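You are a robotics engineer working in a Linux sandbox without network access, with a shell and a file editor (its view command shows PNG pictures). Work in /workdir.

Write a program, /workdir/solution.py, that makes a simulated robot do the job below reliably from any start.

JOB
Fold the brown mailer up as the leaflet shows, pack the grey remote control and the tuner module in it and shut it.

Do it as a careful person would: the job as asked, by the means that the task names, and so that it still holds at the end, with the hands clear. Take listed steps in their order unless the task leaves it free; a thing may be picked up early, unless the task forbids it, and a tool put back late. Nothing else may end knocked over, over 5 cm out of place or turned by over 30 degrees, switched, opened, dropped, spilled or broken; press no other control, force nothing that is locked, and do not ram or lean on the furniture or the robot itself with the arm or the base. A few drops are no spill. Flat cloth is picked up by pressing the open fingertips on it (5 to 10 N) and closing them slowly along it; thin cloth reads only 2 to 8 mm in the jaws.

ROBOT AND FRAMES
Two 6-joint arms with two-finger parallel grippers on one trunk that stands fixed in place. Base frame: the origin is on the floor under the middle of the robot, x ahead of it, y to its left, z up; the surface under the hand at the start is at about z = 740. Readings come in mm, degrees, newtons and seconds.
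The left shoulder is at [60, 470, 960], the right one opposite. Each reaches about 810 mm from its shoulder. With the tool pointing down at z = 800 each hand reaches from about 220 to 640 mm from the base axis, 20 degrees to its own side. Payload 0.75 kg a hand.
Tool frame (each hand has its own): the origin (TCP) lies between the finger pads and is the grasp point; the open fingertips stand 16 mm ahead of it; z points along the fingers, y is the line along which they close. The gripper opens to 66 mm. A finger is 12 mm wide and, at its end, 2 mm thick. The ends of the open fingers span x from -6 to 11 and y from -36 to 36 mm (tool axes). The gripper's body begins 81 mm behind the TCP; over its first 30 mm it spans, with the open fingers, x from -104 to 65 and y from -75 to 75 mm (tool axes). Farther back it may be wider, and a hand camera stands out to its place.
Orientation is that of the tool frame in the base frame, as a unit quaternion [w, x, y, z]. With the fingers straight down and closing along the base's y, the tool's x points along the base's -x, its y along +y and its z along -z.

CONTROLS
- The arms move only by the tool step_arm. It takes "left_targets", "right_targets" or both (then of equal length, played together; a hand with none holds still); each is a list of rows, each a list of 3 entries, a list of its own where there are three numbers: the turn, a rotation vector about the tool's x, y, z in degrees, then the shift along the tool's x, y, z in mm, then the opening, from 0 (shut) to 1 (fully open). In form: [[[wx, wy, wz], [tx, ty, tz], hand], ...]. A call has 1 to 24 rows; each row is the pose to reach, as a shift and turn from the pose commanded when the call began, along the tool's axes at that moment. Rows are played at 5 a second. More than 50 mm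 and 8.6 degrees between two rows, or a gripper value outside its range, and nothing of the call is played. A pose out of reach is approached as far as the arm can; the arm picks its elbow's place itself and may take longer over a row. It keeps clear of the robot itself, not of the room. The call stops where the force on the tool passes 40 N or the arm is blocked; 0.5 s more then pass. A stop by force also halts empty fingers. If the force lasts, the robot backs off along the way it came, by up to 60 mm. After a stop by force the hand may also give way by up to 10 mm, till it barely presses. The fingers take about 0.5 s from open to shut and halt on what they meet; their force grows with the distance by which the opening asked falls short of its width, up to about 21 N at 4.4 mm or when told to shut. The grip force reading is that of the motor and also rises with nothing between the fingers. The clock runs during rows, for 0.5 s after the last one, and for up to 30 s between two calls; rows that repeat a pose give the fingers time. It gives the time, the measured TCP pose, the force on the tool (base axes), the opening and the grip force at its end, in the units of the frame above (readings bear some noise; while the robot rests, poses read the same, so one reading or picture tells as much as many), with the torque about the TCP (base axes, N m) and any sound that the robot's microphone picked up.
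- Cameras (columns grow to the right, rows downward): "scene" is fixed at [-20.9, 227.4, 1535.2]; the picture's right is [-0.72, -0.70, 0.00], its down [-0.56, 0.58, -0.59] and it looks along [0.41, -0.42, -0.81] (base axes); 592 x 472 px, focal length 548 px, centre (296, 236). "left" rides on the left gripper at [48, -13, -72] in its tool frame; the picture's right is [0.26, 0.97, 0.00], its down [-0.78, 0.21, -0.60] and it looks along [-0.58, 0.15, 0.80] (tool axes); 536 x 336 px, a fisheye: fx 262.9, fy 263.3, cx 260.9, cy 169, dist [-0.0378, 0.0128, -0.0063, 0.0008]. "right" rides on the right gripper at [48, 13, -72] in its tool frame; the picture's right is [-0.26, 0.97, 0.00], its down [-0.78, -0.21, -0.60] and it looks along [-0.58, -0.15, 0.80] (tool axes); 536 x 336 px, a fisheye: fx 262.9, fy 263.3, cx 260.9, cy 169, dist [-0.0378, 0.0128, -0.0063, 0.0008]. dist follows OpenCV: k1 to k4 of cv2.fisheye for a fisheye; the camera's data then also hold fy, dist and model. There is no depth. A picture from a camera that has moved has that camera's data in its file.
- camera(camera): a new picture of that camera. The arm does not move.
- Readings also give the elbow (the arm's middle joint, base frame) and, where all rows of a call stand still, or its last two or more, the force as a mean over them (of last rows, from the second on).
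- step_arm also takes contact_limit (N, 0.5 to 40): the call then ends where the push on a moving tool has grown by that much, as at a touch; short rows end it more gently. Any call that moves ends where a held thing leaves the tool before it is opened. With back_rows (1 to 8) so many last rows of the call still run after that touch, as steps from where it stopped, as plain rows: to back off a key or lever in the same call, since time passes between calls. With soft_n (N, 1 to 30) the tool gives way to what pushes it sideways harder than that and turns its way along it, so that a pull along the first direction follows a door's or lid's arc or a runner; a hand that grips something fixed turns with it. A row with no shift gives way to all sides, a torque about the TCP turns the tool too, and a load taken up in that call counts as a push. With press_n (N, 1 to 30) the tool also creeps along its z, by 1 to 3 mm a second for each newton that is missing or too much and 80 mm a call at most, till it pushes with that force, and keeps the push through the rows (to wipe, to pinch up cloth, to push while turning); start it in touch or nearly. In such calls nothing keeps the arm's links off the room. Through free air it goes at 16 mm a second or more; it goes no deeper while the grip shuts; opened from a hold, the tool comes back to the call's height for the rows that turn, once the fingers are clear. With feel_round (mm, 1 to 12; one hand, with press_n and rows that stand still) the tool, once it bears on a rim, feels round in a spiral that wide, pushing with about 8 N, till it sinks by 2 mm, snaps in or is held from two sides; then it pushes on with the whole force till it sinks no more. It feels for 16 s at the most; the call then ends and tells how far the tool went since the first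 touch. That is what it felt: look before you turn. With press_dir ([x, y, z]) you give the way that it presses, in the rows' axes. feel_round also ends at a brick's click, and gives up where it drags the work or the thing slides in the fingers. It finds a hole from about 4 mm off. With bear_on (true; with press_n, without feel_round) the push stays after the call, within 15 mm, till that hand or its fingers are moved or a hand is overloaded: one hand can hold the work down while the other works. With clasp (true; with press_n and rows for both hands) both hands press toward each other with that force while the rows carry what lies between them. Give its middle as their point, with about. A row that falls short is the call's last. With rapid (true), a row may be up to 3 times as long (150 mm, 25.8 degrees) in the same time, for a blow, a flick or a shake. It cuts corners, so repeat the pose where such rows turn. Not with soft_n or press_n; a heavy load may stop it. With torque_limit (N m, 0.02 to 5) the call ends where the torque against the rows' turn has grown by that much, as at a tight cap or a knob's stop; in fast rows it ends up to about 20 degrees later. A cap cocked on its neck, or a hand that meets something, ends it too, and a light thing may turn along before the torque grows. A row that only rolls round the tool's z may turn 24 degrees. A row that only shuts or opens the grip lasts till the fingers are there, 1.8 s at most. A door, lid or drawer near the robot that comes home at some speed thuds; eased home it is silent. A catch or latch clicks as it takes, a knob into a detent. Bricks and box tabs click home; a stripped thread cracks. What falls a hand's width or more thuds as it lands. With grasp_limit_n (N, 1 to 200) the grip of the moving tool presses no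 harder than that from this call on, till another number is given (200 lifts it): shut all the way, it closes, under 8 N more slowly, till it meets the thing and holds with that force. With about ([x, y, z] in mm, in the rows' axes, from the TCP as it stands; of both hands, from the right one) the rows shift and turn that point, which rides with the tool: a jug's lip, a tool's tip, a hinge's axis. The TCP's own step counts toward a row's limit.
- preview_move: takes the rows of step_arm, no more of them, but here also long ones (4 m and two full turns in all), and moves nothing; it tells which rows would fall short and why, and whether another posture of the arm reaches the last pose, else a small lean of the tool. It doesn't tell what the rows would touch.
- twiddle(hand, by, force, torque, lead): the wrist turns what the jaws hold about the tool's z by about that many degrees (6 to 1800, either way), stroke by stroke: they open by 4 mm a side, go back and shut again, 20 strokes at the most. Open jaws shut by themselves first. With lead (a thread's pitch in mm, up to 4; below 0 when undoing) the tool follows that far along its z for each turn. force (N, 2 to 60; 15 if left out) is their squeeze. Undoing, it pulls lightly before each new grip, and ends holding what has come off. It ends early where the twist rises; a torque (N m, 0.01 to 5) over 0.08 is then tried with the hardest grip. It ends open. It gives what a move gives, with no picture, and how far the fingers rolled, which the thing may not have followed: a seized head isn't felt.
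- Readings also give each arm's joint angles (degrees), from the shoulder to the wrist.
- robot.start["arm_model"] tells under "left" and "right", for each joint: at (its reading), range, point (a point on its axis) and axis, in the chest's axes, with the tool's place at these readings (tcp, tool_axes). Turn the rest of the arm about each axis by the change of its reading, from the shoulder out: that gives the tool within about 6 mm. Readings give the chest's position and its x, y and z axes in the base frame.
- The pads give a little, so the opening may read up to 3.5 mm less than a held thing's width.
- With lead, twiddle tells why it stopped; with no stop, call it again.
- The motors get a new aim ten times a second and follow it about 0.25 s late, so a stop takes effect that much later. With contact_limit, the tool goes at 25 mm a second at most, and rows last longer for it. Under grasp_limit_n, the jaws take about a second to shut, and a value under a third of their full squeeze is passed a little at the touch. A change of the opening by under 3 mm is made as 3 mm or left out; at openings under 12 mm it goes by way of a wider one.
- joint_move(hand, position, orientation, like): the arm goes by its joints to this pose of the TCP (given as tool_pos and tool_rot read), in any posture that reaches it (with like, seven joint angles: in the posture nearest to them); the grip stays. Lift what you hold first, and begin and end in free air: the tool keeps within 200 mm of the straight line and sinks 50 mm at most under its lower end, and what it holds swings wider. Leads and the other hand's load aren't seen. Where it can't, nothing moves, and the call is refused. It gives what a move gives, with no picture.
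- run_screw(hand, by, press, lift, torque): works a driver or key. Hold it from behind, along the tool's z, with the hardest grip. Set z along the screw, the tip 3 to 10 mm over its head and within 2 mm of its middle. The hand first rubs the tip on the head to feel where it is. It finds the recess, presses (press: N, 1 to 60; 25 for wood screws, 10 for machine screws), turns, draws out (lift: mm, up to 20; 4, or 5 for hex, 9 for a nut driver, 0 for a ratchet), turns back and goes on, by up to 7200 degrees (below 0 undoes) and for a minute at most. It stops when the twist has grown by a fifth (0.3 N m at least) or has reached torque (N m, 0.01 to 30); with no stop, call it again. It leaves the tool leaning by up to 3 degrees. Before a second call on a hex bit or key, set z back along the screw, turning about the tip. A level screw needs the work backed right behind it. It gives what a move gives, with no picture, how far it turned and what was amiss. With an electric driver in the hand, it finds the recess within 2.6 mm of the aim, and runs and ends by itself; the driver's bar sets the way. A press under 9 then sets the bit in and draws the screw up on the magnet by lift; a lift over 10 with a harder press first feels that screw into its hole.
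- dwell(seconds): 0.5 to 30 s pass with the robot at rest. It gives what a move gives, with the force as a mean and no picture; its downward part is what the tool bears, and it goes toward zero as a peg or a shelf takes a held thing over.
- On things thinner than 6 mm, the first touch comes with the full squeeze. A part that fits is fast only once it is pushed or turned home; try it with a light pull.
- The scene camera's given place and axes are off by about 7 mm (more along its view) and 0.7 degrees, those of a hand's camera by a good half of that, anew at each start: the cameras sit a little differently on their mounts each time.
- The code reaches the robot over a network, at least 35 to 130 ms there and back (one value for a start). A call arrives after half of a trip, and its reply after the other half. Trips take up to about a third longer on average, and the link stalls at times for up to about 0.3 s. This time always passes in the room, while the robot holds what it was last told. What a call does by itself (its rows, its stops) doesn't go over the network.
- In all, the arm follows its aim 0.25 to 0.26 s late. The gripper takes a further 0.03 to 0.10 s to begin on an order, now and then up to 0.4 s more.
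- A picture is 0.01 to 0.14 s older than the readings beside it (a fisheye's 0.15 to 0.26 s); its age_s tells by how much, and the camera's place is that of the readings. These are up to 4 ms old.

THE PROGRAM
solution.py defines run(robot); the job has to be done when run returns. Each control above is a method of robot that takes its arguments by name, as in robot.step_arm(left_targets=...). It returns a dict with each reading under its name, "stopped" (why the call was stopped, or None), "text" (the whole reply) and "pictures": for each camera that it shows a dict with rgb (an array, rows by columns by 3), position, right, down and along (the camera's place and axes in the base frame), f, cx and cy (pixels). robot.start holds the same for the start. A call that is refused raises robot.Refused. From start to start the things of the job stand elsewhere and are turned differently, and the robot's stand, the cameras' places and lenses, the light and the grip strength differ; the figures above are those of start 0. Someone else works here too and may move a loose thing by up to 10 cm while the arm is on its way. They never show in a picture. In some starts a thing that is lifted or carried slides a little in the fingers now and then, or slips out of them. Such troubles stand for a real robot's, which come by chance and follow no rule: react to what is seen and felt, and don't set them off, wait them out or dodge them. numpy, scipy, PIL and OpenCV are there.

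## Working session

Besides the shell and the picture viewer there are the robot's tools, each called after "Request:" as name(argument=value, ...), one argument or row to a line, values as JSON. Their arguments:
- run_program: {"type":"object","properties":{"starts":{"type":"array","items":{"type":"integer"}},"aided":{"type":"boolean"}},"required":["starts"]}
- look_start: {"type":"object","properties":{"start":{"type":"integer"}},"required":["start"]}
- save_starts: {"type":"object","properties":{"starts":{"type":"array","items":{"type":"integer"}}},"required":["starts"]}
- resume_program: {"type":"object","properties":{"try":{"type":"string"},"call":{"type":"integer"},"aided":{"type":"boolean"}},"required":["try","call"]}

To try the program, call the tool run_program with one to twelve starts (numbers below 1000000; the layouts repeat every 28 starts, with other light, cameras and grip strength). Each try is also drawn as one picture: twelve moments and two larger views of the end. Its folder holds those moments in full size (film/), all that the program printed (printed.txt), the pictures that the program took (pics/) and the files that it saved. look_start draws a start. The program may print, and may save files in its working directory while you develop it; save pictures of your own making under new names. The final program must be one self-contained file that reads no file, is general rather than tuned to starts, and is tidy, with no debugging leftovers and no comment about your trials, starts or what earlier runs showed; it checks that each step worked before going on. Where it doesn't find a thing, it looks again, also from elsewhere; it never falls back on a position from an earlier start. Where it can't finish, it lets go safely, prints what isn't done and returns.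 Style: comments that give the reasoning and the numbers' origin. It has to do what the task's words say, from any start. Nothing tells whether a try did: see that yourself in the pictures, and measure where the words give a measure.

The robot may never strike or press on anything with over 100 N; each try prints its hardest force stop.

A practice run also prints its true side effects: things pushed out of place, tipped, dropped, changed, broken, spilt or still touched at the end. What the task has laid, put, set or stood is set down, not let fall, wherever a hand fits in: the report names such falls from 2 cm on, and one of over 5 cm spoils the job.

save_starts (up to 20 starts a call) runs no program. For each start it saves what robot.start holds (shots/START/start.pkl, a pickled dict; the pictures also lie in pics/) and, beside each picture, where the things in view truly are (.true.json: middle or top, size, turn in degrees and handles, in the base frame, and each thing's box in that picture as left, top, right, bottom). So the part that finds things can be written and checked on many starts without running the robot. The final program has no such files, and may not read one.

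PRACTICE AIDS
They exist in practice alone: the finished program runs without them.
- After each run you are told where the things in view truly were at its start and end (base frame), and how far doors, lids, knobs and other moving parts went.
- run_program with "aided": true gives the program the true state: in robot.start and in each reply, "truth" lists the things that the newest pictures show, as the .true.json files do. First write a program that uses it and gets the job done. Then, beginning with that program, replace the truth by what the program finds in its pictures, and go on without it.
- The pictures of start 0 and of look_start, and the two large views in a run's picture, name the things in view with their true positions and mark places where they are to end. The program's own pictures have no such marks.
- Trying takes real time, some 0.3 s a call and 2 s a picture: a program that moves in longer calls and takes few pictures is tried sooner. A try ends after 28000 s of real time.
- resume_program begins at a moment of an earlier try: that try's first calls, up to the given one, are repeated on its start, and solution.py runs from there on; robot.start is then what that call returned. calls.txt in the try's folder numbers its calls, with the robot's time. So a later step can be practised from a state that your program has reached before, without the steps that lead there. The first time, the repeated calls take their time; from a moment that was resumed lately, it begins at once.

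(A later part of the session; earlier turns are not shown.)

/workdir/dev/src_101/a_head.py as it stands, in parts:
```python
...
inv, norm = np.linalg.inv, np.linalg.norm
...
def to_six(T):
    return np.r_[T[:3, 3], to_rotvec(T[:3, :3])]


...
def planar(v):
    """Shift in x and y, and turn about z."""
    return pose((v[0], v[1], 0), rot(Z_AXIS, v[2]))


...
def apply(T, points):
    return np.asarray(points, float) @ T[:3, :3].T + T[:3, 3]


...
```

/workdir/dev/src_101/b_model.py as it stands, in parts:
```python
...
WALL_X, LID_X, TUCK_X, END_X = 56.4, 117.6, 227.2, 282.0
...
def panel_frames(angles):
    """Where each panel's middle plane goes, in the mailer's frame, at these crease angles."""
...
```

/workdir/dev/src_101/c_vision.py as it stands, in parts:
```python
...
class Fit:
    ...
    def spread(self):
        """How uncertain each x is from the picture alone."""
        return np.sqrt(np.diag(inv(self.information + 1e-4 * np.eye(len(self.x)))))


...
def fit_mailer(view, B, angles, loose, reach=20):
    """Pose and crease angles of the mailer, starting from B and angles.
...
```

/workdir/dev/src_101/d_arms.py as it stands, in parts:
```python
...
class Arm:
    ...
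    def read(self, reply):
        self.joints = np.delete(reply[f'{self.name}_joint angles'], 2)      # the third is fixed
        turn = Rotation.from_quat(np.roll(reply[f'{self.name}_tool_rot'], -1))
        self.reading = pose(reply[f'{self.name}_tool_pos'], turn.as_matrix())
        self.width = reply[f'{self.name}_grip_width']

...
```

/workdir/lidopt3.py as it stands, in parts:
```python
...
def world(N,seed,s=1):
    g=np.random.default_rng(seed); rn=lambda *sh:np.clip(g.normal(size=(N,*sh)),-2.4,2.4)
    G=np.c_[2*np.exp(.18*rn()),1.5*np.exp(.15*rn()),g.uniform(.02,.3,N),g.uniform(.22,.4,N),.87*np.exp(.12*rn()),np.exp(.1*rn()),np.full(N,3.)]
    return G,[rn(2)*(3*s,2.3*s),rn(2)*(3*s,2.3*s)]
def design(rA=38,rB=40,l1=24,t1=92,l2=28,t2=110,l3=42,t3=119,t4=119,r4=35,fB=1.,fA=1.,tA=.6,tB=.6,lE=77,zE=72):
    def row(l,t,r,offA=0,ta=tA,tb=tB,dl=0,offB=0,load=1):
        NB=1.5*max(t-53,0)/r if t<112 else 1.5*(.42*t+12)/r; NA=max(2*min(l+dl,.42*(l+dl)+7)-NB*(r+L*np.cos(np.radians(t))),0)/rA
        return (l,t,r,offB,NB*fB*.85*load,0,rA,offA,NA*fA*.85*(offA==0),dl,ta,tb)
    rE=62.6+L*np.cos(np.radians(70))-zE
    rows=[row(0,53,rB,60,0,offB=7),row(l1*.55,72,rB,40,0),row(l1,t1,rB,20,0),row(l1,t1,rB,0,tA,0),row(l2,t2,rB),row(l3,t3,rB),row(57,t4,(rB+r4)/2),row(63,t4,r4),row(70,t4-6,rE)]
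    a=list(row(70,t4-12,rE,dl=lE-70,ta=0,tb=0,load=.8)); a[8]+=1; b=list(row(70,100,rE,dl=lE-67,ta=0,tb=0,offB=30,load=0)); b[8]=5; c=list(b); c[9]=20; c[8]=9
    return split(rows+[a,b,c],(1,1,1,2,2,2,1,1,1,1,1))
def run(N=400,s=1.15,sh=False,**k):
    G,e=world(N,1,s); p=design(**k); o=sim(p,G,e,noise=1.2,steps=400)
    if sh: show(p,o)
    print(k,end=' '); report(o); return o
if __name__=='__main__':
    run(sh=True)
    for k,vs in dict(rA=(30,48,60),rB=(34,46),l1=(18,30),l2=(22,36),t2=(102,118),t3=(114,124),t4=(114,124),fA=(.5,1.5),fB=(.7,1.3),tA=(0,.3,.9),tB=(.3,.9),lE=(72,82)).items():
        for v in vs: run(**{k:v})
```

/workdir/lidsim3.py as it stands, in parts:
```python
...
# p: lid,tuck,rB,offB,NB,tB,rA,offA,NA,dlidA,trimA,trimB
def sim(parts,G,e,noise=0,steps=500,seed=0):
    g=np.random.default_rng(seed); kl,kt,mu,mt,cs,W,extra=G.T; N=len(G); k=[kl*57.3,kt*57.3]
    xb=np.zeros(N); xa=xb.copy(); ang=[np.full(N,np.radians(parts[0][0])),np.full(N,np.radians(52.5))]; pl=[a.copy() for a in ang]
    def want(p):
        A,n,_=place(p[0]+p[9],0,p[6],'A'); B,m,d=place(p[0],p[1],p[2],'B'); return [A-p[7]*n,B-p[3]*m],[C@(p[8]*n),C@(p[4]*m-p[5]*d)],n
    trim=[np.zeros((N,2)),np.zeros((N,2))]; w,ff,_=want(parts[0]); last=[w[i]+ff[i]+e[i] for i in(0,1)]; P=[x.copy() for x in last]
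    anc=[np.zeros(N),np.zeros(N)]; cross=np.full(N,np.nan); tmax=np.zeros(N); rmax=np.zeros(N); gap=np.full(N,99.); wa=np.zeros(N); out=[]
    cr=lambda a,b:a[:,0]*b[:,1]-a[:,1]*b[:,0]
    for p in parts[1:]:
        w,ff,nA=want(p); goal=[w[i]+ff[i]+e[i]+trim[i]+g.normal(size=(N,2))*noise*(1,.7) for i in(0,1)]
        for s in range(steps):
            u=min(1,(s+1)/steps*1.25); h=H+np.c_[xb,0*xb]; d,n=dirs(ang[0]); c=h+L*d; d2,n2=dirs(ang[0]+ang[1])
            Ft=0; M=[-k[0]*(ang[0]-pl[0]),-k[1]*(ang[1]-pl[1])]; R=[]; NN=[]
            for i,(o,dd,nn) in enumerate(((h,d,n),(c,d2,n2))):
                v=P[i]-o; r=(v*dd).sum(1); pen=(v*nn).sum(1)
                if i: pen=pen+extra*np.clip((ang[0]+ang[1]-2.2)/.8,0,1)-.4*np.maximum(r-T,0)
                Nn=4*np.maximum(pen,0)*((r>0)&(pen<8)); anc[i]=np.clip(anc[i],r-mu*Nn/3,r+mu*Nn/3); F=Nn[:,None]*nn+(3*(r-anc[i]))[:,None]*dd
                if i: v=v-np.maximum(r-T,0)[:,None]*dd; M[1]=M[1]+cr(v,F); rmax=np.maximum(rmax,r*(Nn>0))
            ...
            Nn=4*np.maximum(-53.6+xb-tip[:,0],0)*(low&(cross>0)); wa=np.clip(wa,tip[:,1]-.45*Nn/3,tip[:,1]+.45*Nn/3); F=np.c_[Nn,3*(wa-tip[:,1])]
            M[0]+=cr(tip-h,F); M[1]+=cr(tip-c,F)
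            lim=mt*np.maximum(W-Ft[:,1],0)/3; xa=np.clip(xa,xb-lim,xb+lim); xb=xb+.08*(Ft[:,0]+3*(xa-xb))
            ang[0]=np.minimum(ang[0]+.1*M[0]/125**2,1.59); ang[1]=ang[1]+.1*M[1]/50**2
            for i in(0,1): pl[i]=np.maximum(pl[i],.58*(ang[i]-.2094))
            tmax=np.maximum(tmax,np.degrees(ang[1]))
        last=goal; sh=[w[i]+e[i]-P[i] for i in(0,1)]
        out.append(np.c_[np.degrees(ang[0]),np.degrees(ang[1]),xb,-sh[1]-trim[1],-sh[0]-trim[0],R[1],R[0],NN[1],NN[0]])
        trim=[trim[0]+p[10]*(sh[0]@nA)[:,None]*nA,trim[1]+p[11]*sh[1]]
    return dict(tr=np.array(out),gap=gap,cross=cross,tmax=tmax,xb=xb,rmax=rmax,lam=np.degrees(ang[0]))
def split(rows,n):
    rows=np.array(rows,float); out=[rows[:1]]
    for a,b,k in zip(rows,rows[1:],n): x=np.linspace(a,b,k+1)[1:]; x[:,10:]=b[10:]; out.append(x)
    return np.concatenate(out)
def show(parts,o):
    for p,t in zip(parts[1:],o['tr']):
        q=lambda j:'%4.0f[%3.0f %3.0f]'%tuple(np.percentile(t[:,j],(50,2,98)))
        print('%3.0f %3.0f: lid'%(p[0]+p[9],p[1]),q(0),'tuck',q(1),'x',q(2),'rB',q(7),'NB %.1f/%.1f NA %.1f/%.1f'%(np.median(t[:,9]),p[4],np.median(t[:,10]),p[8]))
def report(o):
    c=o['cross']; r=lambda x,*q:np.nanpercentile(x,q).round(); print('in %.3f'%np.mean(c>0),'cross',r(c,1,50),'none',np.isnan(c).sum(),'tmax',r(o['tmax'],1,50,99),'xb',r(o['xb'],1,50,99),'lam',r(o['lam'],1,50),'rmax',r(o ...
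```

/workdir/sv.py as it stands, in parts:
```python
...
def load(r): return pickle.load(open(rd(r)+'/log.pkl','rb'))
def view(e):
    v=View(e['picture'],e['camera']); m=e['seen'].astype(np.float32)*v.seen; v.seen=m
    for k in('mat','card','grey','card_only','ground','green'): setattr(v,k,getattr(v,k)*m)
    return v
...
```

View /workdir/v/a.png

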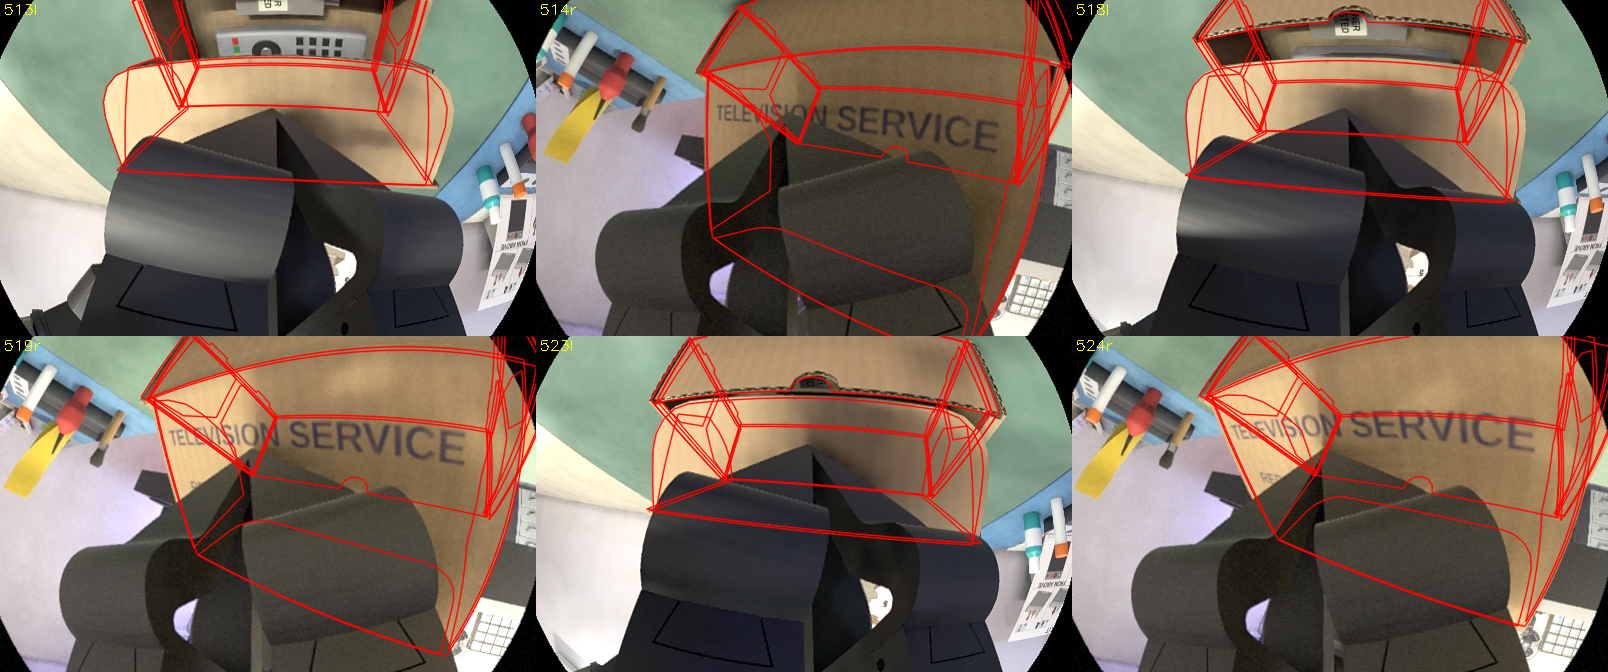

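```bash
cd /workdir; sed -n 1,215p src/c_vision.py
```

```text
# -------------------------------------------------------------------------------------- vision

def ramp(value, zero, one):
    return np.clip((value - zero) / (one - zero), 0, 1).astype(np.float32)


def sample(image, uv):
    return map_coordinates(image, [uv[..., 1], uv[..., 0]], order=1)


def stated_pose(picture):
    """A camera's pose as the picture gives it (its axes are rounded, hence the SVD)."""
    U, _, V = np.linalg.svd(np.c_[picture['right'], picture['down'], picture['along']])
    return pose(picture['position'], U @ V)


class View:
    """A picture, its camera's pose, and how much each pixel looks like card, mat or grey."""

    def __init__(self, picture, camera, fingers=()):
        self.picture, self.camera = picture, camera
        self.shape = picture['rgb'].shape[:2]
        # Ratios of the channels do not change with shade. The green mat is in every picture and
        # serves as the white balance: its log ratios are taken to be -0.19 and 0.19.
        rgb = cv2.GaussianBlur(picture['rgb'].astype(np.float32), (0, 0), .8) + 4
        red, yellow = np.log(rgb[..., 0] / rgb[..., 1]), np.log(rgb[..., 1] / rgb[..., 2])
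        light = rgb.max(-1)
        green = (red < -.1) & (yellow > .03) & (light > 40)
        mat_light = 100.0
        if green.sum() > 1500:
            red -= np.median(red[green]) + .19
            yellow -= np.median(yellow[green]) - .19
            mat_light = np.median(light[green])
        # Then grey things lie near (0.04, 0.02) and card near (0.15, 0.26). In a bright picture card
        # clips in red, and then in green; what is lost is put back along the line between those two.
        yellow *= 1 + .6 * ramp(rgb[..., 1], 250, 258)
        red += ramp(rgb[..., 0], 243, 255) * np.maximum(.04 + .45 * yellow - red, 0)
        brown = .4 * red + .9 * yellow
        # The corners of a fisheye's picture are black, and the fingers hide a part.
        seen = cv2.circle(np.zeros(self.shape, np.uint8), (int(picture['cx']), int(picture['cy'])),
                          int(1.05 * picture['f']), 1, -1)
        for finger in fingers:
            cv2.fillConvexPoly(seen, cv2.convexHull(self.lens(finger).astype(np.int32)), 0)
        self.seen = cv2.erode(seen, np.ones((7, 7), np.uint8)).astype(np.float32)
        # Very dark pixels have no hue to speak of, nor have those burnt out by a glint.
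        hued = ramp(light, 25, 45) * ramp(rgb.min(-1), 245, 215) * self.seen
        self.mat = ramp(red, 0, -.09) * ramp(light / mat_light, 2.1, 1.7) * hued
        self.green = self.mat * ramp(yellow, -.05, .05)
        self.card = ramp(brown, .11, .18) * ramp(red, 0, .06) * hued        # the bare table counts too
        self.ground = np.maximum(self.mat, self.card)
        self.grey = (self.seen - self.ground) * ramp(light / mat_light, .75, 1.05)
        self.card_only = self.card - np.maximum(self.mat, self.grey)
        self.warmth = rgb @ np.float32((2, -1, -1))

    def lens(self, points):
        """Pixels of points given in the camera's axes."""
        p = self.picture
        side = np.hypot(points[..., 0], points[..., 1]) + 1e-9
        if 'dist' in p:
            angle = np.minimum(np.arctan2(side, points[..., 2]), 1.6)
            scale = angle * np.polyval([*p['dist'][::-1], 1], angle ** 2) / side
        else:
            scale = 1 / np.maximum(points[..., 2], 1)
        return points[..., :2] * scale[..., None] * (p['f'], p.get('fy', p['f'])) + (p['cx'], p['cy'])

    def project(self, points):
        return self.lens(apply(inv(self.camera), points))

    def cover(self, polygons):
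        """Mask of the pixels that polygons (in pixels) cover."""
        mask = np.zeros(self.shape, np.uint8)
        for polygon in polygons:
            cv2.fillPoly(mask, [np.round(polygon * 16).astype(np.int32)], 1, shift=4)
        return mask


class Plan:
    """A grid over the part of the table that the arms reach, to look at pictures from above."""
    CELL = 3.0
    X0, Y0 = 120.0, -620.0
    X, Y = np.meshgrid(np.arange(X0, 800, CELL), np.arange(Y0, 560, CELL))

    @classmethod
    def of(cls, view, image, height):
        points = np.stack([cls.X, cls.Y, np.full(cls.X.shape, TABLE + height)], -1)
        return sample(image, view.project(points)).astype(np.float32)

    @classmethod
    def mean(cls, views, layer, height):
        """A layer, averaged over the views that show each cell; 0 where none does."""
        return (sum(cls.of(view, layer(view), height) for view in views)
                / np.maximum(sum(cls.of(view, view.seen, height) for view in views), 1))

    @classmethod
    def cover(cls, polygons, grow=0):
        mask = np.zeros(cls.X.shape, np.uint8)
        for polygon in polygons:
            cv2.fillPoly(mask, [np.round((polygon[:, :2] - (cls.X0, cls.Y0)) / cls.CELL).astype(np.int32)], 1)
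        return cls.grown(mask, grow)

    @classmethod
    def grown(cls, mask, by):
        return cv2.distanceTransform((mask == 0).astype(np.uint8), cv2.DIST_L2, 5) * cls.CELL <= by

    @classmethod
    def filled(cls, mask, by):
        """The mask without its holes and notches of up to that radius."""
        return ~cls.grown(~cls.grown(mask, by), by)

    @classmethod
    def search(cls, evidence, polygons, yaws, rim, allowed=True):
        """Best place of a flat shape: the evidence is to be 1 within it and -1 in a band round it.

        rim gives the band's inner and outer distance. Returns a score of at most 1, and the pose.
        """
        n = int((max(norm(p[:, :2], axis=1).max() for p in polygons) + rim[1]) / cls.CELL) + 1
        best = (-1.0, None)
        for yaw in yaws:
            shape = np.zeros((2 * n + 1, 2 * n + 1), np.uint8)
            for p in polygons:
                cv2.fillPoly(shape, [np.round((p @ rot(Z_AXIS, yaw).T)[:, :2] / cls.CELL + n).astype(np.int32)], 1)
            band = cls.grown(shape, rim[1]) & ~cls.grown(shape, rim[0])
            kernel = np.float32(shape / shape.sum() - band / band.sum()) / 2
            score = cv2.filter2D(evidence, -1, kernel, borderType=cv2.BORDER_CONSTANT) * allowed
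            at = np.unravel_index(score.argmax(), score.shape)
            if score[at] > best[0]:
                best = (float(score[at]), on_table(cls.X[at], cls.Y[at], yaw))
        return best


def find_blank(view):
    """Score and rough pose of the flat blank; hidden parts count neither for nor against it."""
    evidence = Plan.of(view, view.card - view.mat, CARD)
    return Plan.search(evidence, mailer_faces(np.eye(4), {})[::2], range(-180, 180, 5), (0, 25))


def match_outline(view, polygons, inside, outside, contrast, reach):
    """Pair the silhouette of polygons (in pixels) with steps from inside to outside in the picture.

    Returns the indices of the paired points, their outward normals, their distances from the
    step, and how many silhouette points were in view.
    """
    mask = view.cover(polygons).astype(np.float32)
    uv = np.concatenate(polygons)
    along = np.concatenate([np.roll(p, -1, 0) - np.roll(p, 1, 0) for p in polygons])
    normal = along[:, ::-1] * (1, -1) / (norm(along, axis=1, keepdims=True) + 1e-9)
    normal *= np.where(sample(mask, uv + 2 * normal) > .5, -1, 1)[:, None]
    keep = (sample(view.seen, uv + 3 * normal) > .9) & (sample(view.seen, uv - 3 * normal) > .9)
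    keep &= (sample(mask, uv - 1.5 * normal) > .9) & (sample(mask, uv - 3 * normal) > .9)
    keep &= (sample(mask, uv + 1.3 * normal) < .3) & (sample(mask, uv + 4 * normal) < .1)
    index = np.flatnonzero(keep)
    offsets = np.arange(-reach, reach + .1, .5)
    line = uv[index, None] + normal[index, None] * np.arange(-reach - 3, reach + 3.1, .5)[:, None]
    a, b, c = (sample(image, line) for image in (inside, outside, contrast))
    n = len(offsets)
    step = (a[:, :n] + a[:, 2:n + 2]) * (b[:, 10:n + 10] + b[:, 12:]) / 4
    slope = c[:, 4:n + 4] - c[:, 8:n + 8]
    best = np.argmax(step * slope * np.exp(-(offsets / reach) ** 2), 1).clip(1, n - 2)
    rows = np.arange(len(index))
    before, peak, after = (slope[rows, best + k] for k in (-1, 0, 1))
    distance = offsets[best] + (.25 * (before - after) / np.minimum(before - 2 * peak + after, -1e-6)).clip(-.5, .5)
    good = (step[rows, best] > .4) & (peak > 0)
    return index[good], normal[index[good]], distance[good], len(index)


class Fit:
    """Bends a model onto its silhouette in a picture (robust Gauss-Newton with a prior).

    model(x) gives polygons in the camera's axes; sigma is how far each x may be from zero;
    reaches are the search distances, in pixels, of the rounds.
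    """

    def __init__(self, view, model, sigma, evidence, reaches):
        sigma = np.asarray(sigma, float)
        self.x, self.count, self.share, self.error = np.zeros(len(sigma)), 0, 0.0, np.inf
        for reach in reaches:
            polygons = [view.lens(p) for p in model(self.x)]
            index, normal, distance, in_view = match_outline(view, polygons, *evidence, reach)
            if len(index) < 12:
                self.count = 0
                return
            uv = np.concatenate(polygons)[index]
            J = np.stack([((view.lens(np.concatenate(model(self.x + d))[index]) - uv) * normal).sum(1) / .05
                          for d in .05 * np.eye(len(sigma))], 1)
            # Neighbouring points err together, so each counts as if it were several times worse.
            scale, step = max(reach / 5, .6), np.zeros(len(sigma))
            for _ in range(8):
                weight = 1 / (1 + ((J @ step - distance) / scale) ** 2) / (2 * scale) ** 2
                self.information = J.T * weight @ J
                step = np.linalg.solve(self.information + np.diag(sigma ** -2),
                                       J.T @ (weight * distance) - self.x / sigma ** 2)
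            self.x = self.x + step
            miss = abs(J @ step - distance)
            self.count, self.error = int((miss < 1.5).sum()), float(np.median(miss))
            self.share = self.count / in_view

    def spread(self):
        """How uncertain each x is from the picture alone."""
        return np.sqrt(np.diag(inv(self.information + 1e-4 * np.eye(len(self.x)))))


def card_evidence(view):
    return view.card, np.maximum(view.mat, view.grey), view.warmth


def fit_camera(view, B, rough):
    """Where the camera truly is, from the outline of the flat blank at B."""
    faces = mailer_faces(B, {})
    camera = view.camera
    if rough:
        # An uncalibrated hand is up to 6 degrees and 25 mm off, which looks like 10 degrees.
        points = np.stack([Plan.X, Plan.Y, np.full(Plan.X.shape, TABLE + CARD)], -1)
        blank = Plan.cover(faces)
        inner, outer = blank & Plan.grown(~blank, 12), Plan.grown(blank, 12) & ~blank
        sign = np.r_[np.ones(inner.sum()), -np.ones(outer.sum())][::7]
```

```bash
cd /workdir; sed -n 215,283p src/c_vision.py | grep -vE '^\s*$' | sed -n '/^def fit_mailer/,/^def find_block/p'; cat > /tmp/f1.py <<'E'
import sys; a=sys.argv[1:]; sys.argv=['x']; exec(open('/workdir/sv.py').read().split("if __name__")[0]); 
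L=load(a[0]); B0=L[0]['fitB']; A0=L[0]['fit']; off=inv(L[0]['tB'])@B0
for e in L[1:]:
    if e['cam']=='scene' or e['by'].startswith('check'): continue
    v=view(e); t=e['tang']; tB=e['tB']@off
    for dl,dt,dx in((0,0,0),(-8,12,-8),(8,-12,6)):
        B=tB@planar((dx,0,0)); A={**A0,'lid':t['lid']+dl,'tuck':t['tuck']+dt}
        for _ in range(2): B,A,f=fit_mailer(v,B,A,{'lid':10,'tuck':10})
        F=panel_frames(A); Ft=panel_frames({**A0,'lid':t['lid'],'tuck':t['tuck']})
        print(e['n'],e['cam'][0],'true %.0f %.0f'%(t['lid'],t['tuck']),'err %.1f %.1f'%(A['lid']-t['lid'],A['tuck']-t['tuck']),'dB',to_six(inv(tB)@B)[[0,1,5]],'edge',(apply(F['tuck'],(END_X,0,0))-apply(Ft['tuck'],(END_X,0,0)))[[0,2]],'n',f.count,'%.2f %.2f'%(f.share,f.error),f.spread())
E
python3 /tmp/f1.py 103
```

```text
def fit_mailer(view, B, angles, loose, reach=20):
    """Pose and crease angles of the mailer, starting from B and angles.
    loose tells for each crease that may have turned by how many degrees.
    """
    names = list(loose)
    def state(x):
        return B @ planar(x), {**angles, **{n: angles.get(n, 0.0) + d for n, d in zip(names, x[3:])}}
    def model(x):
        T, turned = state(x)
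        return mailer_faces(inv(view.camera) @ T, turned)
    reaches = [r for r in (20, 14, 9, 6, 4, 3, 3) if r <= reach]
    fit = Fit(view, model, [10, 10, 4, *loose.values()], card_evidence(view), reaches)
    return *state(fit.x), fit
def find_block(views, size, allowed, level=0.0):
513 l true 28 85 err 1.8 -1.6 dB [ 0.8  0.4 -0.3] edge [-2.9 -1.8] n 88 0.92 0.21 [0.6 0.1 0.1 0.3 0.9]
513 l true 28 85 err 1.8 -1.6 dB [ 0.8  0.4 -0.3] edge [-2.9 -1.8] n 88 0.92 0.21 [0.6 0.1 0.1 0.3 0.9]
513 l true 28 85 err 1.8 -1.5 dB [ 0.8  0.4 -0.3] edge [-2.9 -1.8] n 86 0.91 0.19 [0.6 0.1 0.1 0.3 0.9]
514 r true 28 85 err 1.3 0.0 dB [-1.4 -0.8 -0.6] edge [-1.7 -2.3] n 49 0.59 0.31 [  1.    0.2   0.7   0.9 100. ]
514 r true 28 85 err 1.4 12.0 dB [-1.3 -0.8 -0.5] edge [  3.9 -12.5] n 48 0.61 0.33 [  1.1   0.2   0.7   1.  100. ]
514 r true 28 85 err 1.3 -12.0 dB [-1.3 -0.8 -0.5] edge [-5.2  8.6] n 47 0.59 0.33 [  1.1   0.2   0.8   0.9 100. ]
518 l true 45 94 err 1.3 0.2 dB [-0.6  0.9 -0.5] edge [-0.6 -2.7] n 93 0.90 0.22 [0.2 0.1 0.2 0.2 0.5]
518 l true 45 94 err 1.3 0.2 dB [-0.6  0.9 -0.5] edge [-0.6 -2.7] n 93 0.90 0.22 [0.2 0.1 0.2 0.2 0.5]
518 l true 45 94 err 1.3 0.2 dB [-0.6  0.9 -0.5] edge [-0.6 -2.7] n 93 0.90 0.22 [0.2 0.1 0.2 0.2 0.5]
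519 r true 45 94 err 1.6 0.0 dB [-0.6  0.1 -0.1] edge [-0.9 -3.2] n 42 0.61 0.36 [  1.    0.2   0.7   0.8 100. ]
519 r true 45 94 err 1.6 12.0 dB [-0.7  0.  -0.2] edge [ 8.6 -9.5] n 42 0.61 0.34 [  1.    0.2   0.7   0.8 100. ]
519 r true 45 94 err 1.3 -12.0 dB [-1.   0.  -0.4] edge [-8.8  5.6] n 43 0.57 0.38 [  0.9   0.2   0.7   0.7 100. ]
523 l true 56 94 err 4.0 -0.7 dB [-0.2  0.5 -1.3] edge [-1.2 -8.1] n 78 0.88 0.55 [0.2 0.2 0.2 0.3 0.9]
523 l true 56 94 err 4.0 -0.0 dB [-0.1  0.6 -1.4] edge [-0.7 -8.4] n 76 0.84 0.46 [0.2 0.1 0.2 0.3 0.9]
523 l true 56 94 err 6.1 -0.3 dB [-0.1  0.7 -1.5] edge [ -1.  -12.6] n 71 0.82 0.46 [0.2 0.1 0.2 0.3 1.1]
524 r true 56 94 err 1.1 0.0 dB [-0.4 -0.7 -0.8] edge [-0.2 -2.2] n 39 0.61 0.29 [  0.9   0.3   0.6   0.5 100. ]
524 r true 56 94 err 1.1 12.0 dB [-0.2 -0.6 -0.7] edge [10.3 -6.8] n 40 0.61 0.24 [  0.8   0.3   0.6   0.5 100. ]
524 r true 56 94 err 1.1 -12.0 dB [-0.3 -0.7 -0.8] edge [-9.7  4.2] n 39 0.58 0.31 [  0.9   0.3   0.6   0.5 100. ]
528 l true 63 97 err 1.1 2.1 dB [-1.5  1.1 -1.1] edge [ 2.  -2.8] n 148 0.89 0.35 [0.1 0.1 0.1 0.3 0.8]
528 l true 63 97 err 1.1 2.1 dB [-1.5  1.1 -1.1] edge [ 2.  -2.8] n 148 0.89 0.35 [0.1 0.1 0.1 0.3 0.8]
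528 l true 63 97 err 16.9 -7.8 dB [-1.5  1.2 -1. ] edge [ -1.5 -32.9] n 134 0.87 0.29 [0.1 0.2 0.1 0.5 7. ]
529 r true 63 97 err 1.5 0.0 dB [0.9 0.3 0.5] edge [ 0.1 -3. ] n 47 0.62 0.34 [  0.8   0.3   0.6   0.3 100. ]
529 r true 63 97 err 1.5 12.0 dB [0.9 0.3 0.5] edge [11.3 -5.4] n 47 0.61 0.35 [  0.8   0.3   0.6   0.3 100. ]
529 r true 63 97 err 1.5 -12.0 dB [0.9 0.3 0.5] edge [-10.4   1.5] n 47 0.61 0.33 [  0.8   0.3   0.6   0.3 100. ]
```

```bash
cd /workdir; python3 - <<'E'
s=open('lidsim3.py').read()
s=s.replace("def sim(parts,G,e,noise=0,steps=500,seed=0):","def sim(parts,G,e,noise=0,steps=500,seed=0,until=50,first=2):")
s=s.replace("    for p in parts[1:]:\n        w,ff,nA=want(p); goal","    e=[x.copy() for x in e]; e0=[x.copy() for x in e]; bias=g.normal(size=N)*1.5; eb=g.normal(size=N)*1.3\n    for ip,p in enumerate(parts[1:]):\n        w,ff,nA=want(p); goal")
s=s.replace("        trim=[trim[0]+p[10]*(sh[0]@nA)[:,None]*nA,trim[1]+p[11]*sh[1]]","""        if ip+1>=first and p[0]<=until:
            dl=np.radians(p[0]+p[9]+bias+g.normal(size=N)*.7)-ang[0]; shift=np.c_[xb+eb+g.normal(size=N)*.5-e0[1][:,0],0*xb]; e=[x+shift for x in e0]
            trim=[trim[0]+p[10]*(dl*p[6])[:,None]*nA,trim[1]+p[11]*sh[1]]
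        else: trim=[trim[0],trim[1]+p[11]*sh[1]]""")
open('lidsim4.py','w').write(s)
s=open('lidopt3.py').read().replace('lidsim3','lidsim4').replace("def run(N=400,s=1.15,sh=False,**k):","def run(N=400,s=1.15,sh=False,until=50,**k):").replace("steps=400)","steps=400,until=until)").replace("print(k,end","print(k,until,end")
s=s.replace("rA=38,rB=40,l1=24,t1=92,l2=28,t2=110,l3=42,t3=119,t4=119,r4=35,fB=1.,fA=1.,tA=.6","rA=28,rB=42,l1=24,t1=92,l2=34,t2=112,l3=44,t3=120,t4=120,r4=35,fB=1.,fA=1.15,tA=1").replace("a[8]+=1","a[8]+=40/rA").replace("b[8]=5","b[8]=190/rA").replace("c[8]=9","c[8]=300/rA").replace("row(l1,t1,rB,0,tA,0)","row(l1,t1,rB,0,0,0)")
s=s[:s.index("    for k,vs in")]+"""    for k,vs in dict(rA=(20,24,33,38),rB=(36,46),l1=(30,),l2=(28,40),fA=(.8,1.5),tA=(0,.5,1.5),tB=(.3,.9),lE=(72,82),until=(36,45,58)).items():
        for v in vs: run(**{k:v})
"""
open('lidopt4.py','w').write(s)
E
python3 lidopt4.py
```

```text
 13  72: lid   11[  9  13] tuck   75[ 71  79] x   -0[ -0  -0] rB   45[ 36  53] NB 0.7/0.6 NA 0.0/0.0
 24  92: lid   21[ 17  26] tuck   94[ 88 100] x    0[ -0   0] rB   48[ 37  59] NB 1.2/1.2 NA 0.0/0.0
 24  92: lid   23[ 18  29] tuck   92[ 85  98] x    0[ -1   5] rB   46[ 36  54] NB 1.2/1.2 NA 0.2/0.0
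 29 102: lid   28[ 21  35] tuck  101[ 93 108] x    0[ -2  10] rB   45[ 34  56] NB 1.6/1.5 NA 0.8/0.7
 34 112: lid   32[ 24  41] tuck  112[104 119] x    0[ -4  13] rB   46[ 34  58] NB 1.8/1.8 NA 1.7/1.4
 39 116: lid   36[ 27  43] tuck  119[109 126] x    0[-10  21] rB   46[ 35  60] NB 1.8/1.8 NA 2.7/2.1
 44 120: lid   41[ 28  48] tuck  123[114 135] x   -0[-27  27] rB   47[ 36  64] NB 1.9/1.9 NA 3.5/2.8
 50 120: lid   46[ 23  53] tuck  124[115 139] x   -0[-50  32] rB   46[ 36  73] NB 1.9/2.0 NA 4.3/3.2
 57 120: lid   53[ 16  59] tuck  124[115 140] x   -0[-52  32] rB   46[ 35  89] NB 1.9/2.1 NA 4.6/3.5
 63 120: lid   57[ 14  65] tuck  124[114 138] x   -0[-46  32] rB   45[ 32 105] NB 2.0/2.3 NA 5.4/4.2
 70 114: lid   62[ 13  72] tuck  121[111 134] x   -0[-37  32] rB   41[ 29 116] NB 2.0/2.7 NA 5.9/4.4
 77 108: lid   69[ 12  77] tuck  110[100 124] x    0[-33  32] rB   30[ 16 124] NB 1.8/2.0 NA 6.2/4.8
 80 100: lid   81[ 13  91] tuck   95[ 78 104] x   -0[-33  30] rB    3[-21 148] NB 0.0/0.0 NA 5.8/6.8
 90 100: lid   91[ 14  91] tuck   88[ 72 104] x   -0[-32  30] rB  -16[-23 146] NB 0.0/0.0 NA 10.1/10.7
{} 50 in 0.772 cross [-12.  17.] none 84 tmax [113. 126. 142.] xb [-41.  -0.  52.] lam [12. 91.] rmax [ 49. 152.] gap [2. 9.]
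{'rA': 20} 50 in 0.468 cross [-17.  18.] none 208 tmax [120. 128. 142.] xb [-49.  -1.  22.] lam [13. 59.] rmax [ 57. 161.] gap [2. 8.]
{'rA': 24} 50 in 0.670 cross [ 3. 17.] none 130 tmax [117. 127. 142.] xb [-38.  -1.  23.] lam [12. 91.] rmax [ 50. 157.] gap [1. 9.]
{'rA': 33} 50 in 0.860 cross [-23.  17.] none 42 tmax [106. 125. 143.] xb [-39.   0.  74.] lam [14. 91.] rmax [ 49. 144.] gap [2. 9.]
{'rA': 38} 50 in 0.897 cross [-26.  17.] none 15 tmax [102. 125. 146.] xb [-40.   0.  92.] lam [14. 91.] rmax [ 49. 136.] gap [2. 9.]
{'rB': 36} 50 in 0.792 cross [-17.  18.] none 72 tmax [106. 126. 144.] xb [-41.   0.  62.] lam [12. 91.] rmax [ 43. 153.] gap [2. 9.]
{'rB': 46} 50 in 0.745 cross [-10.  17.] none 93 tmax [115. 126. 142.] xb [-38.  -0.  44.] lam [12. 91.] rmax [ 54. 152.] gap [2. 9.]
{'l1': 30} 50 in 0.690 cross [-8. 18.] none 116 tmax [115. 127. 144.] xb [-47.  -0.  39.] lam [11. 91.] rmax [ 57. 155.] gap [2. 9.]
{'l2': 28} 50 in 0.713 cross [-25.  17.] none 102 tmax [110. 126. 141.] xb [-36.  -0.  54.] lam [11. 91.] rmax [ 51. 154.] gap [2. 9.]
{'l2': 40} 50 in 0.785 cross [-10.  18.] none 78 tmax [111. 126. 144.] xb [-42.  -0.  49.] lam [13. 91.] rmax [ 50. 154.] gap [2. 9.]
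{'fA': 0.8} 50 in 0.723 cross [-24.  16.] none 94 tmax [109. 125. 140.] xb [-34.  -0.  62.] lam [12. 91.] rmax [ 51. 152.] gap [2. 9.]
{'fA': 1.5} 50 in 0.802 cross [-1. 19.] none 75 tmax [117. 127. 144.] xb [-46.  -0.  33.] lam [12. 91.] rmax [ 49. 153.] gap [2. 9.]
{'tA': 0} 50 in 0.740 cross [-25.  16.] none 88 tmax [117. 125. 134.] xb [-34.  -0.  19.] lam [16. 91.] rmax [ 50. 136.] gap [3. 9.]
{'tA': 0.5} 50 in 0.795 cross [ 2. 17.] none 79 tmax [116. 125. 138.] xb [-35.  -0.  25.] lam [12. 91.] rmax [ 50. 147.] gap [2. 9.]
{'tA': 1.5} 50 in 0.735 cross [-26.  17.] none 93 tmax [108. 126. 146.] xb [-45.  -0.  69.] lam [13. 91.] rmax [ 50. 155.] gap [2. 9.]
{'tB': 0.3} 50 in 0.760 cross [-14.  18.] none 87 tmax [111. 126. 142.] xb [-40.  -0.  53.] lam [12. 91.] rmax [ 49. 151.] gap [3. 9.]
{'tB': 0.9} 50 in 0.772 cross [-12.  17.] none 84 tmax [114. 126. 142.] xb [-41.  -0.  51.] lam [12. 91.] rmax [ 50. 153.] gap [2. 9.]
{'lE': 72} 50 in 0.772 cross [-14.  17.] none 81 tmax [113. 126. 142.] xb [-41.  -0.  52.] lam [12. 91.] rmax [ 49. 152.] gap [2. 9.]
{'lE': 82} 50 in 0.752 cross [-12.  17.] none 91 tmax [113. 126. 142.] xb [-39.  -0.  52.] lam [12. 91.] rmax [ 49. 152.] gap [2. 9.]
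{} 36 in 0.800 cross [-9. 16.] none 74 tmax [110. 125. 137.] xb [-24.  -0.  27.] lam [11. 91.] rmax [ 49. 145.] gap [2. 9.]
{} 45 in 0.772 cross [-12.  17.] none 84 tmax [113. 126. 142.] xb [-41.  -0.  52.] lam [12. 91.] rmax [ 49. 152.] gap [2. 9.]
{} 58 in 0.790 cross [-10.  17.] none 78 tmax [113. 126. 144.] xb [-60.   0.  90.] lam [14. 91.] rmax [ 49. 155.] gap [1. 9.]
```

```bash
cd /workdir; python3 - <<'E'
s=open('lidsim4.py').read()
s=s.replace("until=50,first=2)","until=50,first=2,follow=1,tR=.5)").replace("np.radians(52.5))]","np.radians(parts[0][1]+g.normal(size=N)*2))]")
s=s.replace("shift=np.c_[xb+eb+g.normal(size=N)*.5-e0[1][:,0],0*xb]; e=[x+shift for x in e0]","shift=np.c_[(xb if follow>1 or ip+1==first else x1)+eb+g.normal(size=N)*.5-e0[1][:,0],0*xb]*(follow>0); x1=xb.copy() if ip+1==first else x1; e=[e0[0]+shift*(follow!=3),e0[1]+shift]")
s=s.replace("else: trim=[trim[0],trim[1]+p[11]*sh[1]]","else: trim=[trim[0]+tR*(p[7]==0)*(p[10]>0)*(until==0)*(sh[0]@nA)[:,None]*nA,trim[1]+p[11]*sh[1]]")
open('lidsim4.py','w').write(s)
E
cat > lidopt4.py <<'E'
from lidsim4 import *
from lidopt3 import world
def design(t0=66,rA=34,rA2=None,rB=42,l1=20,t1=100,l2=28,t2=114,l3=42,t3=120,t4=120,r4=35,fB=1.,fA=1.1,tA=.6,tB=.5,lE=77,zE=72):
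    def row(l,t,r,offA=0,ta=tA,tb=tB,dl=0,offB=0,load=1):
        ra=np.interp(l,(l1,l3),(rA,rA2 or rA)); NB=1.5*min(t-t0,.42*t+7)/r; NA=max(2*min(l+dl,.42*(l+dl)+7)-NB*(r+L*np.cos(np.radians(t))),0)/ra
        return (l,t,r,offB,NB*fB*.85*load,0,ra,offA,NA*fA*.85*(offA==0),dl,ta,tb)
    rE=62.6+L*np.cos(np.radians(70))-zE; ra=rA2 or rA
    rows=[row(0,t0,rB,60,0,offB=7),row(l1*.7,(t0+t1)/2,rB,40,0),row(l1,t1,rB,20,0),row(l1,t1,rB,0,0,0),row(l2,t2,rB),row(l3,t3,rB),row(57,t4,(rB+r4)/2),row(63,t4,r4),row(70,t4-6,rE)]
    a=list(row(70,t4-12,rE,dl=lE-70,ta=0,tb=0,load=.8)); a[8]+=40/ra; b=list(row(70,100,rE,dl=lE-67,ta=0,tb=0,offB=30,load=0)); b[8]=190/ra; c=list(b); c[9]=20; c[8]=300/ra
    return split(rows+[a,b,c],(1,1,1,2,2,2,1,1,1,1,1))
def run(N=400,s=1.15,sh=False,until=0,follow=0,**k):
    G,e=world(N,1,s); p=design(**k); o=sim(p,G,e,noise=1.2,steps=400,until=until,follow=follow)
    if sh: show(p,o)
    print(k,until,follow,end=' '); report(o); return o
if __name__=='__main__':
  for t0 in(53,66):
    for rA in(32,40,48):
        for u,f in((0,0),(45,0),(45,1),(45,2),(45,3)): run(t0=t0,rA=rA,until=u,follow=f)
E
python3 lidopt4.py | cut -c1-150
```

```text
{'t0': 53, 'rA': 32} 0 0 in 0.902 cross [-6. 14.] none 24 tmax [102. 122. 140.] xb [-29.   1.  21.] lam [20. 91.] rmax [ 46. 120.] gap [1. 8.]
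{'t0': 53, 'rA': 32} 45 0 in 0.885 cross [-21.  14.] none 22 tmax [101. 121. 138.] xb [-27.   1.  29.] lam [14. 91.] rmax [ 48. 135.] gap [2. 9.]
{'t0': 53, 'rA': 32} 45 1 in 0.868 cross [-22.  15.] none 34 tmax [102. 122. 137.] xb [-24.   1.  28.] lam [13. 91.] rmax [ 47. 141.] gap [0. 9.]
{'t0': 53, 'rA': 32} 45 2 in 0.823 cross [-13.  16.] none 64 tmax [111. 125. 137.] xb [-32.   1.  61.] lam [12. 91.] rmax [ 49. 142.] gap [2. 9.]
{'t0': 53, 'rA': 32} 45 3 in 0.932 cross [ 8. 17.] none 27 tmax [118. 125. 132.] xb [-29.   1.  22.] lam [16. 91.] rmax [ 48. 137.] gap [3. 9.]
{'t0': 53, 'rA': 40} 0 0 in 0.935 cross [-18.  14.] none 2 tmax [ 99. 121. 139.] xb [-8.  2. 28.] lam [88. 91.] rmax [46. 60.] gap [1. 8.]
{'t0': 53, 'rA': 40} 45 0 in 0.887 cross [-28.  13.] none 5 tmax [ 97. 120. 138.] xb [-25.   2.  34.] lam [43. 91.] rmax [47. 77.] gap [2. 9.]
{'t0': 53, 'rA': 40} 45 1 in 0.887 cross [-30.  15.] none 6 tmax [ 98. 122. 138.] xb [-22.   2.  35.] lam [24. 91.] rmax [ 47. 115.] gap [2. 9.]
{'t0': 53, 'rA': 40} 45 2 in 0.920 cross [-19.  17.] none 17 tmax [102. 124. 139.] xb [-34.   2.  87.] lam [19. 91.] rmax [ 48. 116.] gap [2. 9.]
{'t0': 53, 'rA': 40} 45 3 in 0.973 cross [-1. 18.] none 6 tmax [109. 125. 132.] xb [-25.   2.  65.] lam [34. 91.] rmax [47. 93.] gap [2. 9.]
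{'t0': 53, 'rA': 48} 0 0 in 0.897 cross [-31.  13.] none 0 tmax [ 96. 120. 138.] xb [-3.  2. 31.] lam [89. 91.] rmax [46. 57.] gap [1. 8.]
{'t0': 53, 'rA': 48} 45 0 in 0.810 cross [-36.  13.] none 0 tmax [ 95. 119. 136.] xb [-3.  3. 38.] lam [85. 91.] rmax [46. 55.] gap [2. 9.]
{'t0': 53, 'rA': 48} 45 1 in 0.805 cross [-34.  14.] none 2 tmax [ 95. 121. 132.] xb [-4.  3. 40.] lam [83. 91.] rmax [46. 58.] gap [2. 9.]
{'t0': 53, 'rA': 48} 45 2 in 0.927 cross [-24.  17.] none 2 tmax [100. 124. 133.] xb [ -5.   3. 103.] lam [83. 91.] rmax [48. 63.] gap [2. 9.]
{'t0': 53, 'rA': 48} 45 3 in 0.973 cross [-17.  18.] none 1 tmax [103. 125. 132.] xb [-3.  3. 80.] lam [86. 91.] rmax [46. 55.] gap [2. 9.]
{'t0': 66, 'rA': 32} 0 0 in 0.818 cross [ 1. 16.] none 70 tmax [114. 125. 142.] xb [-34.  -1.   3.] lam [12. 91.] rmax [ 55. 133.] gap [2. 9.]
{'t0': 66, 'rA': 32} 45 0 in 0.792 cross [ 6. 18.] none 83 tmax [115. 127. 144.] xb [-31.  -2.   3.] lam [ 5. 91.] rmax [ 54. 153.] gap [3. 9.]
{'t0': 66, 'rA': 32} 45 1 in 0.770 cross [ 9. 18.] none 91 tmax [118. 126. 143.] xb [-30.  -2.   4.] lam [ 5. 91.] rmax [ 54. 154.] gap [3. 9.]
{'t0': 66, 'rA': 32} 45 2 in 0.782 cross [ 9. 17.] none 85 tmax [119. 125. 142.] xb [-61.  -3.   7.] lam [ 6. 91.] rmax [ 53. 151.] gap [3. 9.]
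{'t0': 66, 'rA': 32} 45 3 in 0.818 cross [ 6. 16.] none 71 tmax [119. 124. 131.] xb [-34.  -1.   3.] lam [12. 91.] rmax [ 53. 152.] gap [2. 9.]
{'t0': 66, 'rA': 40} 0 0 in 0.965 cross [ 4. 17.] none 14 tmax [112. 124. 142.] xb [-35.  -0.   6.] lam [23. 91.] rmax [ 53. 105.] gap [2. 9.]
{'t0': 66, 'rA': 40} 45 0 in 0.955 cross [ 7. 18.] none 18 tmax [114. 125. 145.] xb [-34.  -0.   4.] lam [11. 91.] rmax [ 53. 136.] gap [2. 9.]
{'t0': 66, 'rA': 40} 45 1 in 0.910 cross [ 9. 18.] none 36 tmax [117. 125. 144.] xb [-35.  -0.   6.] lam [ 8. 91.] rmax [ 53. 139.] gap [2. 9.]
{'t0': 66, 'rA': 40} 45 2 in 0.927 cross [11. 18.] none 29 tmax [119. 124. 143.] xb [-53.  -0.   9.] lam [11. 91.] rmax [ 53. 134.] gap [3. 9.]
{'t0': 66, 'rA': 40} 45 3 in 0.960 cross [12. 18.] none 16 tmax [119. 124. 133.] xb [-36.  -0.   5.] lam [16. 91.] rmax [ 53. 133.] gap [3. 9.]
{'t0': 66, 'rA': 48} 0 0 in 0.995 cross [ 5. 17.] none 2 tmax [111. 124. 140.] xb [-7.  0.  9.] lam [89. 91.] rmax [53. 64.] gap [2. 8.]
{'t0': 66, 'rA': 48} 45 0 in 0.993 cross [ 6. 17.] none 3 tmax [114. 124. 142.] xb [-12.  -0.   9.] lam [90. 91.] rmax [53. 64.] gap [2. 9.]
{'t0': 66, 'rA': 48} 45 1 in 0.985 cross [ 7. 18.] none 6 tmax [117. 125. 146.] xb [-28.  -0.  11.] lam [17. 91.] rmax [ 53. 115.] gap [2. 9.]
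{'t0': 66, 'rA': 48} 45 2 in 0.988 cross [11. 18.] none 5 tmax [119. 124. 145.] xb [-51.  -0.  12.] lam [42. 91.] rmax [53. 75.] gap [2. 9.]
{'t0': 66, 'rA': 48} 45 3 in 0.995 cross [12. 18.] none 2 tmax [119. 124. 131.] xb [-12.   0.  13.] lam [91. 91.] rmax [53. 63.] gap [2. 9.]
```

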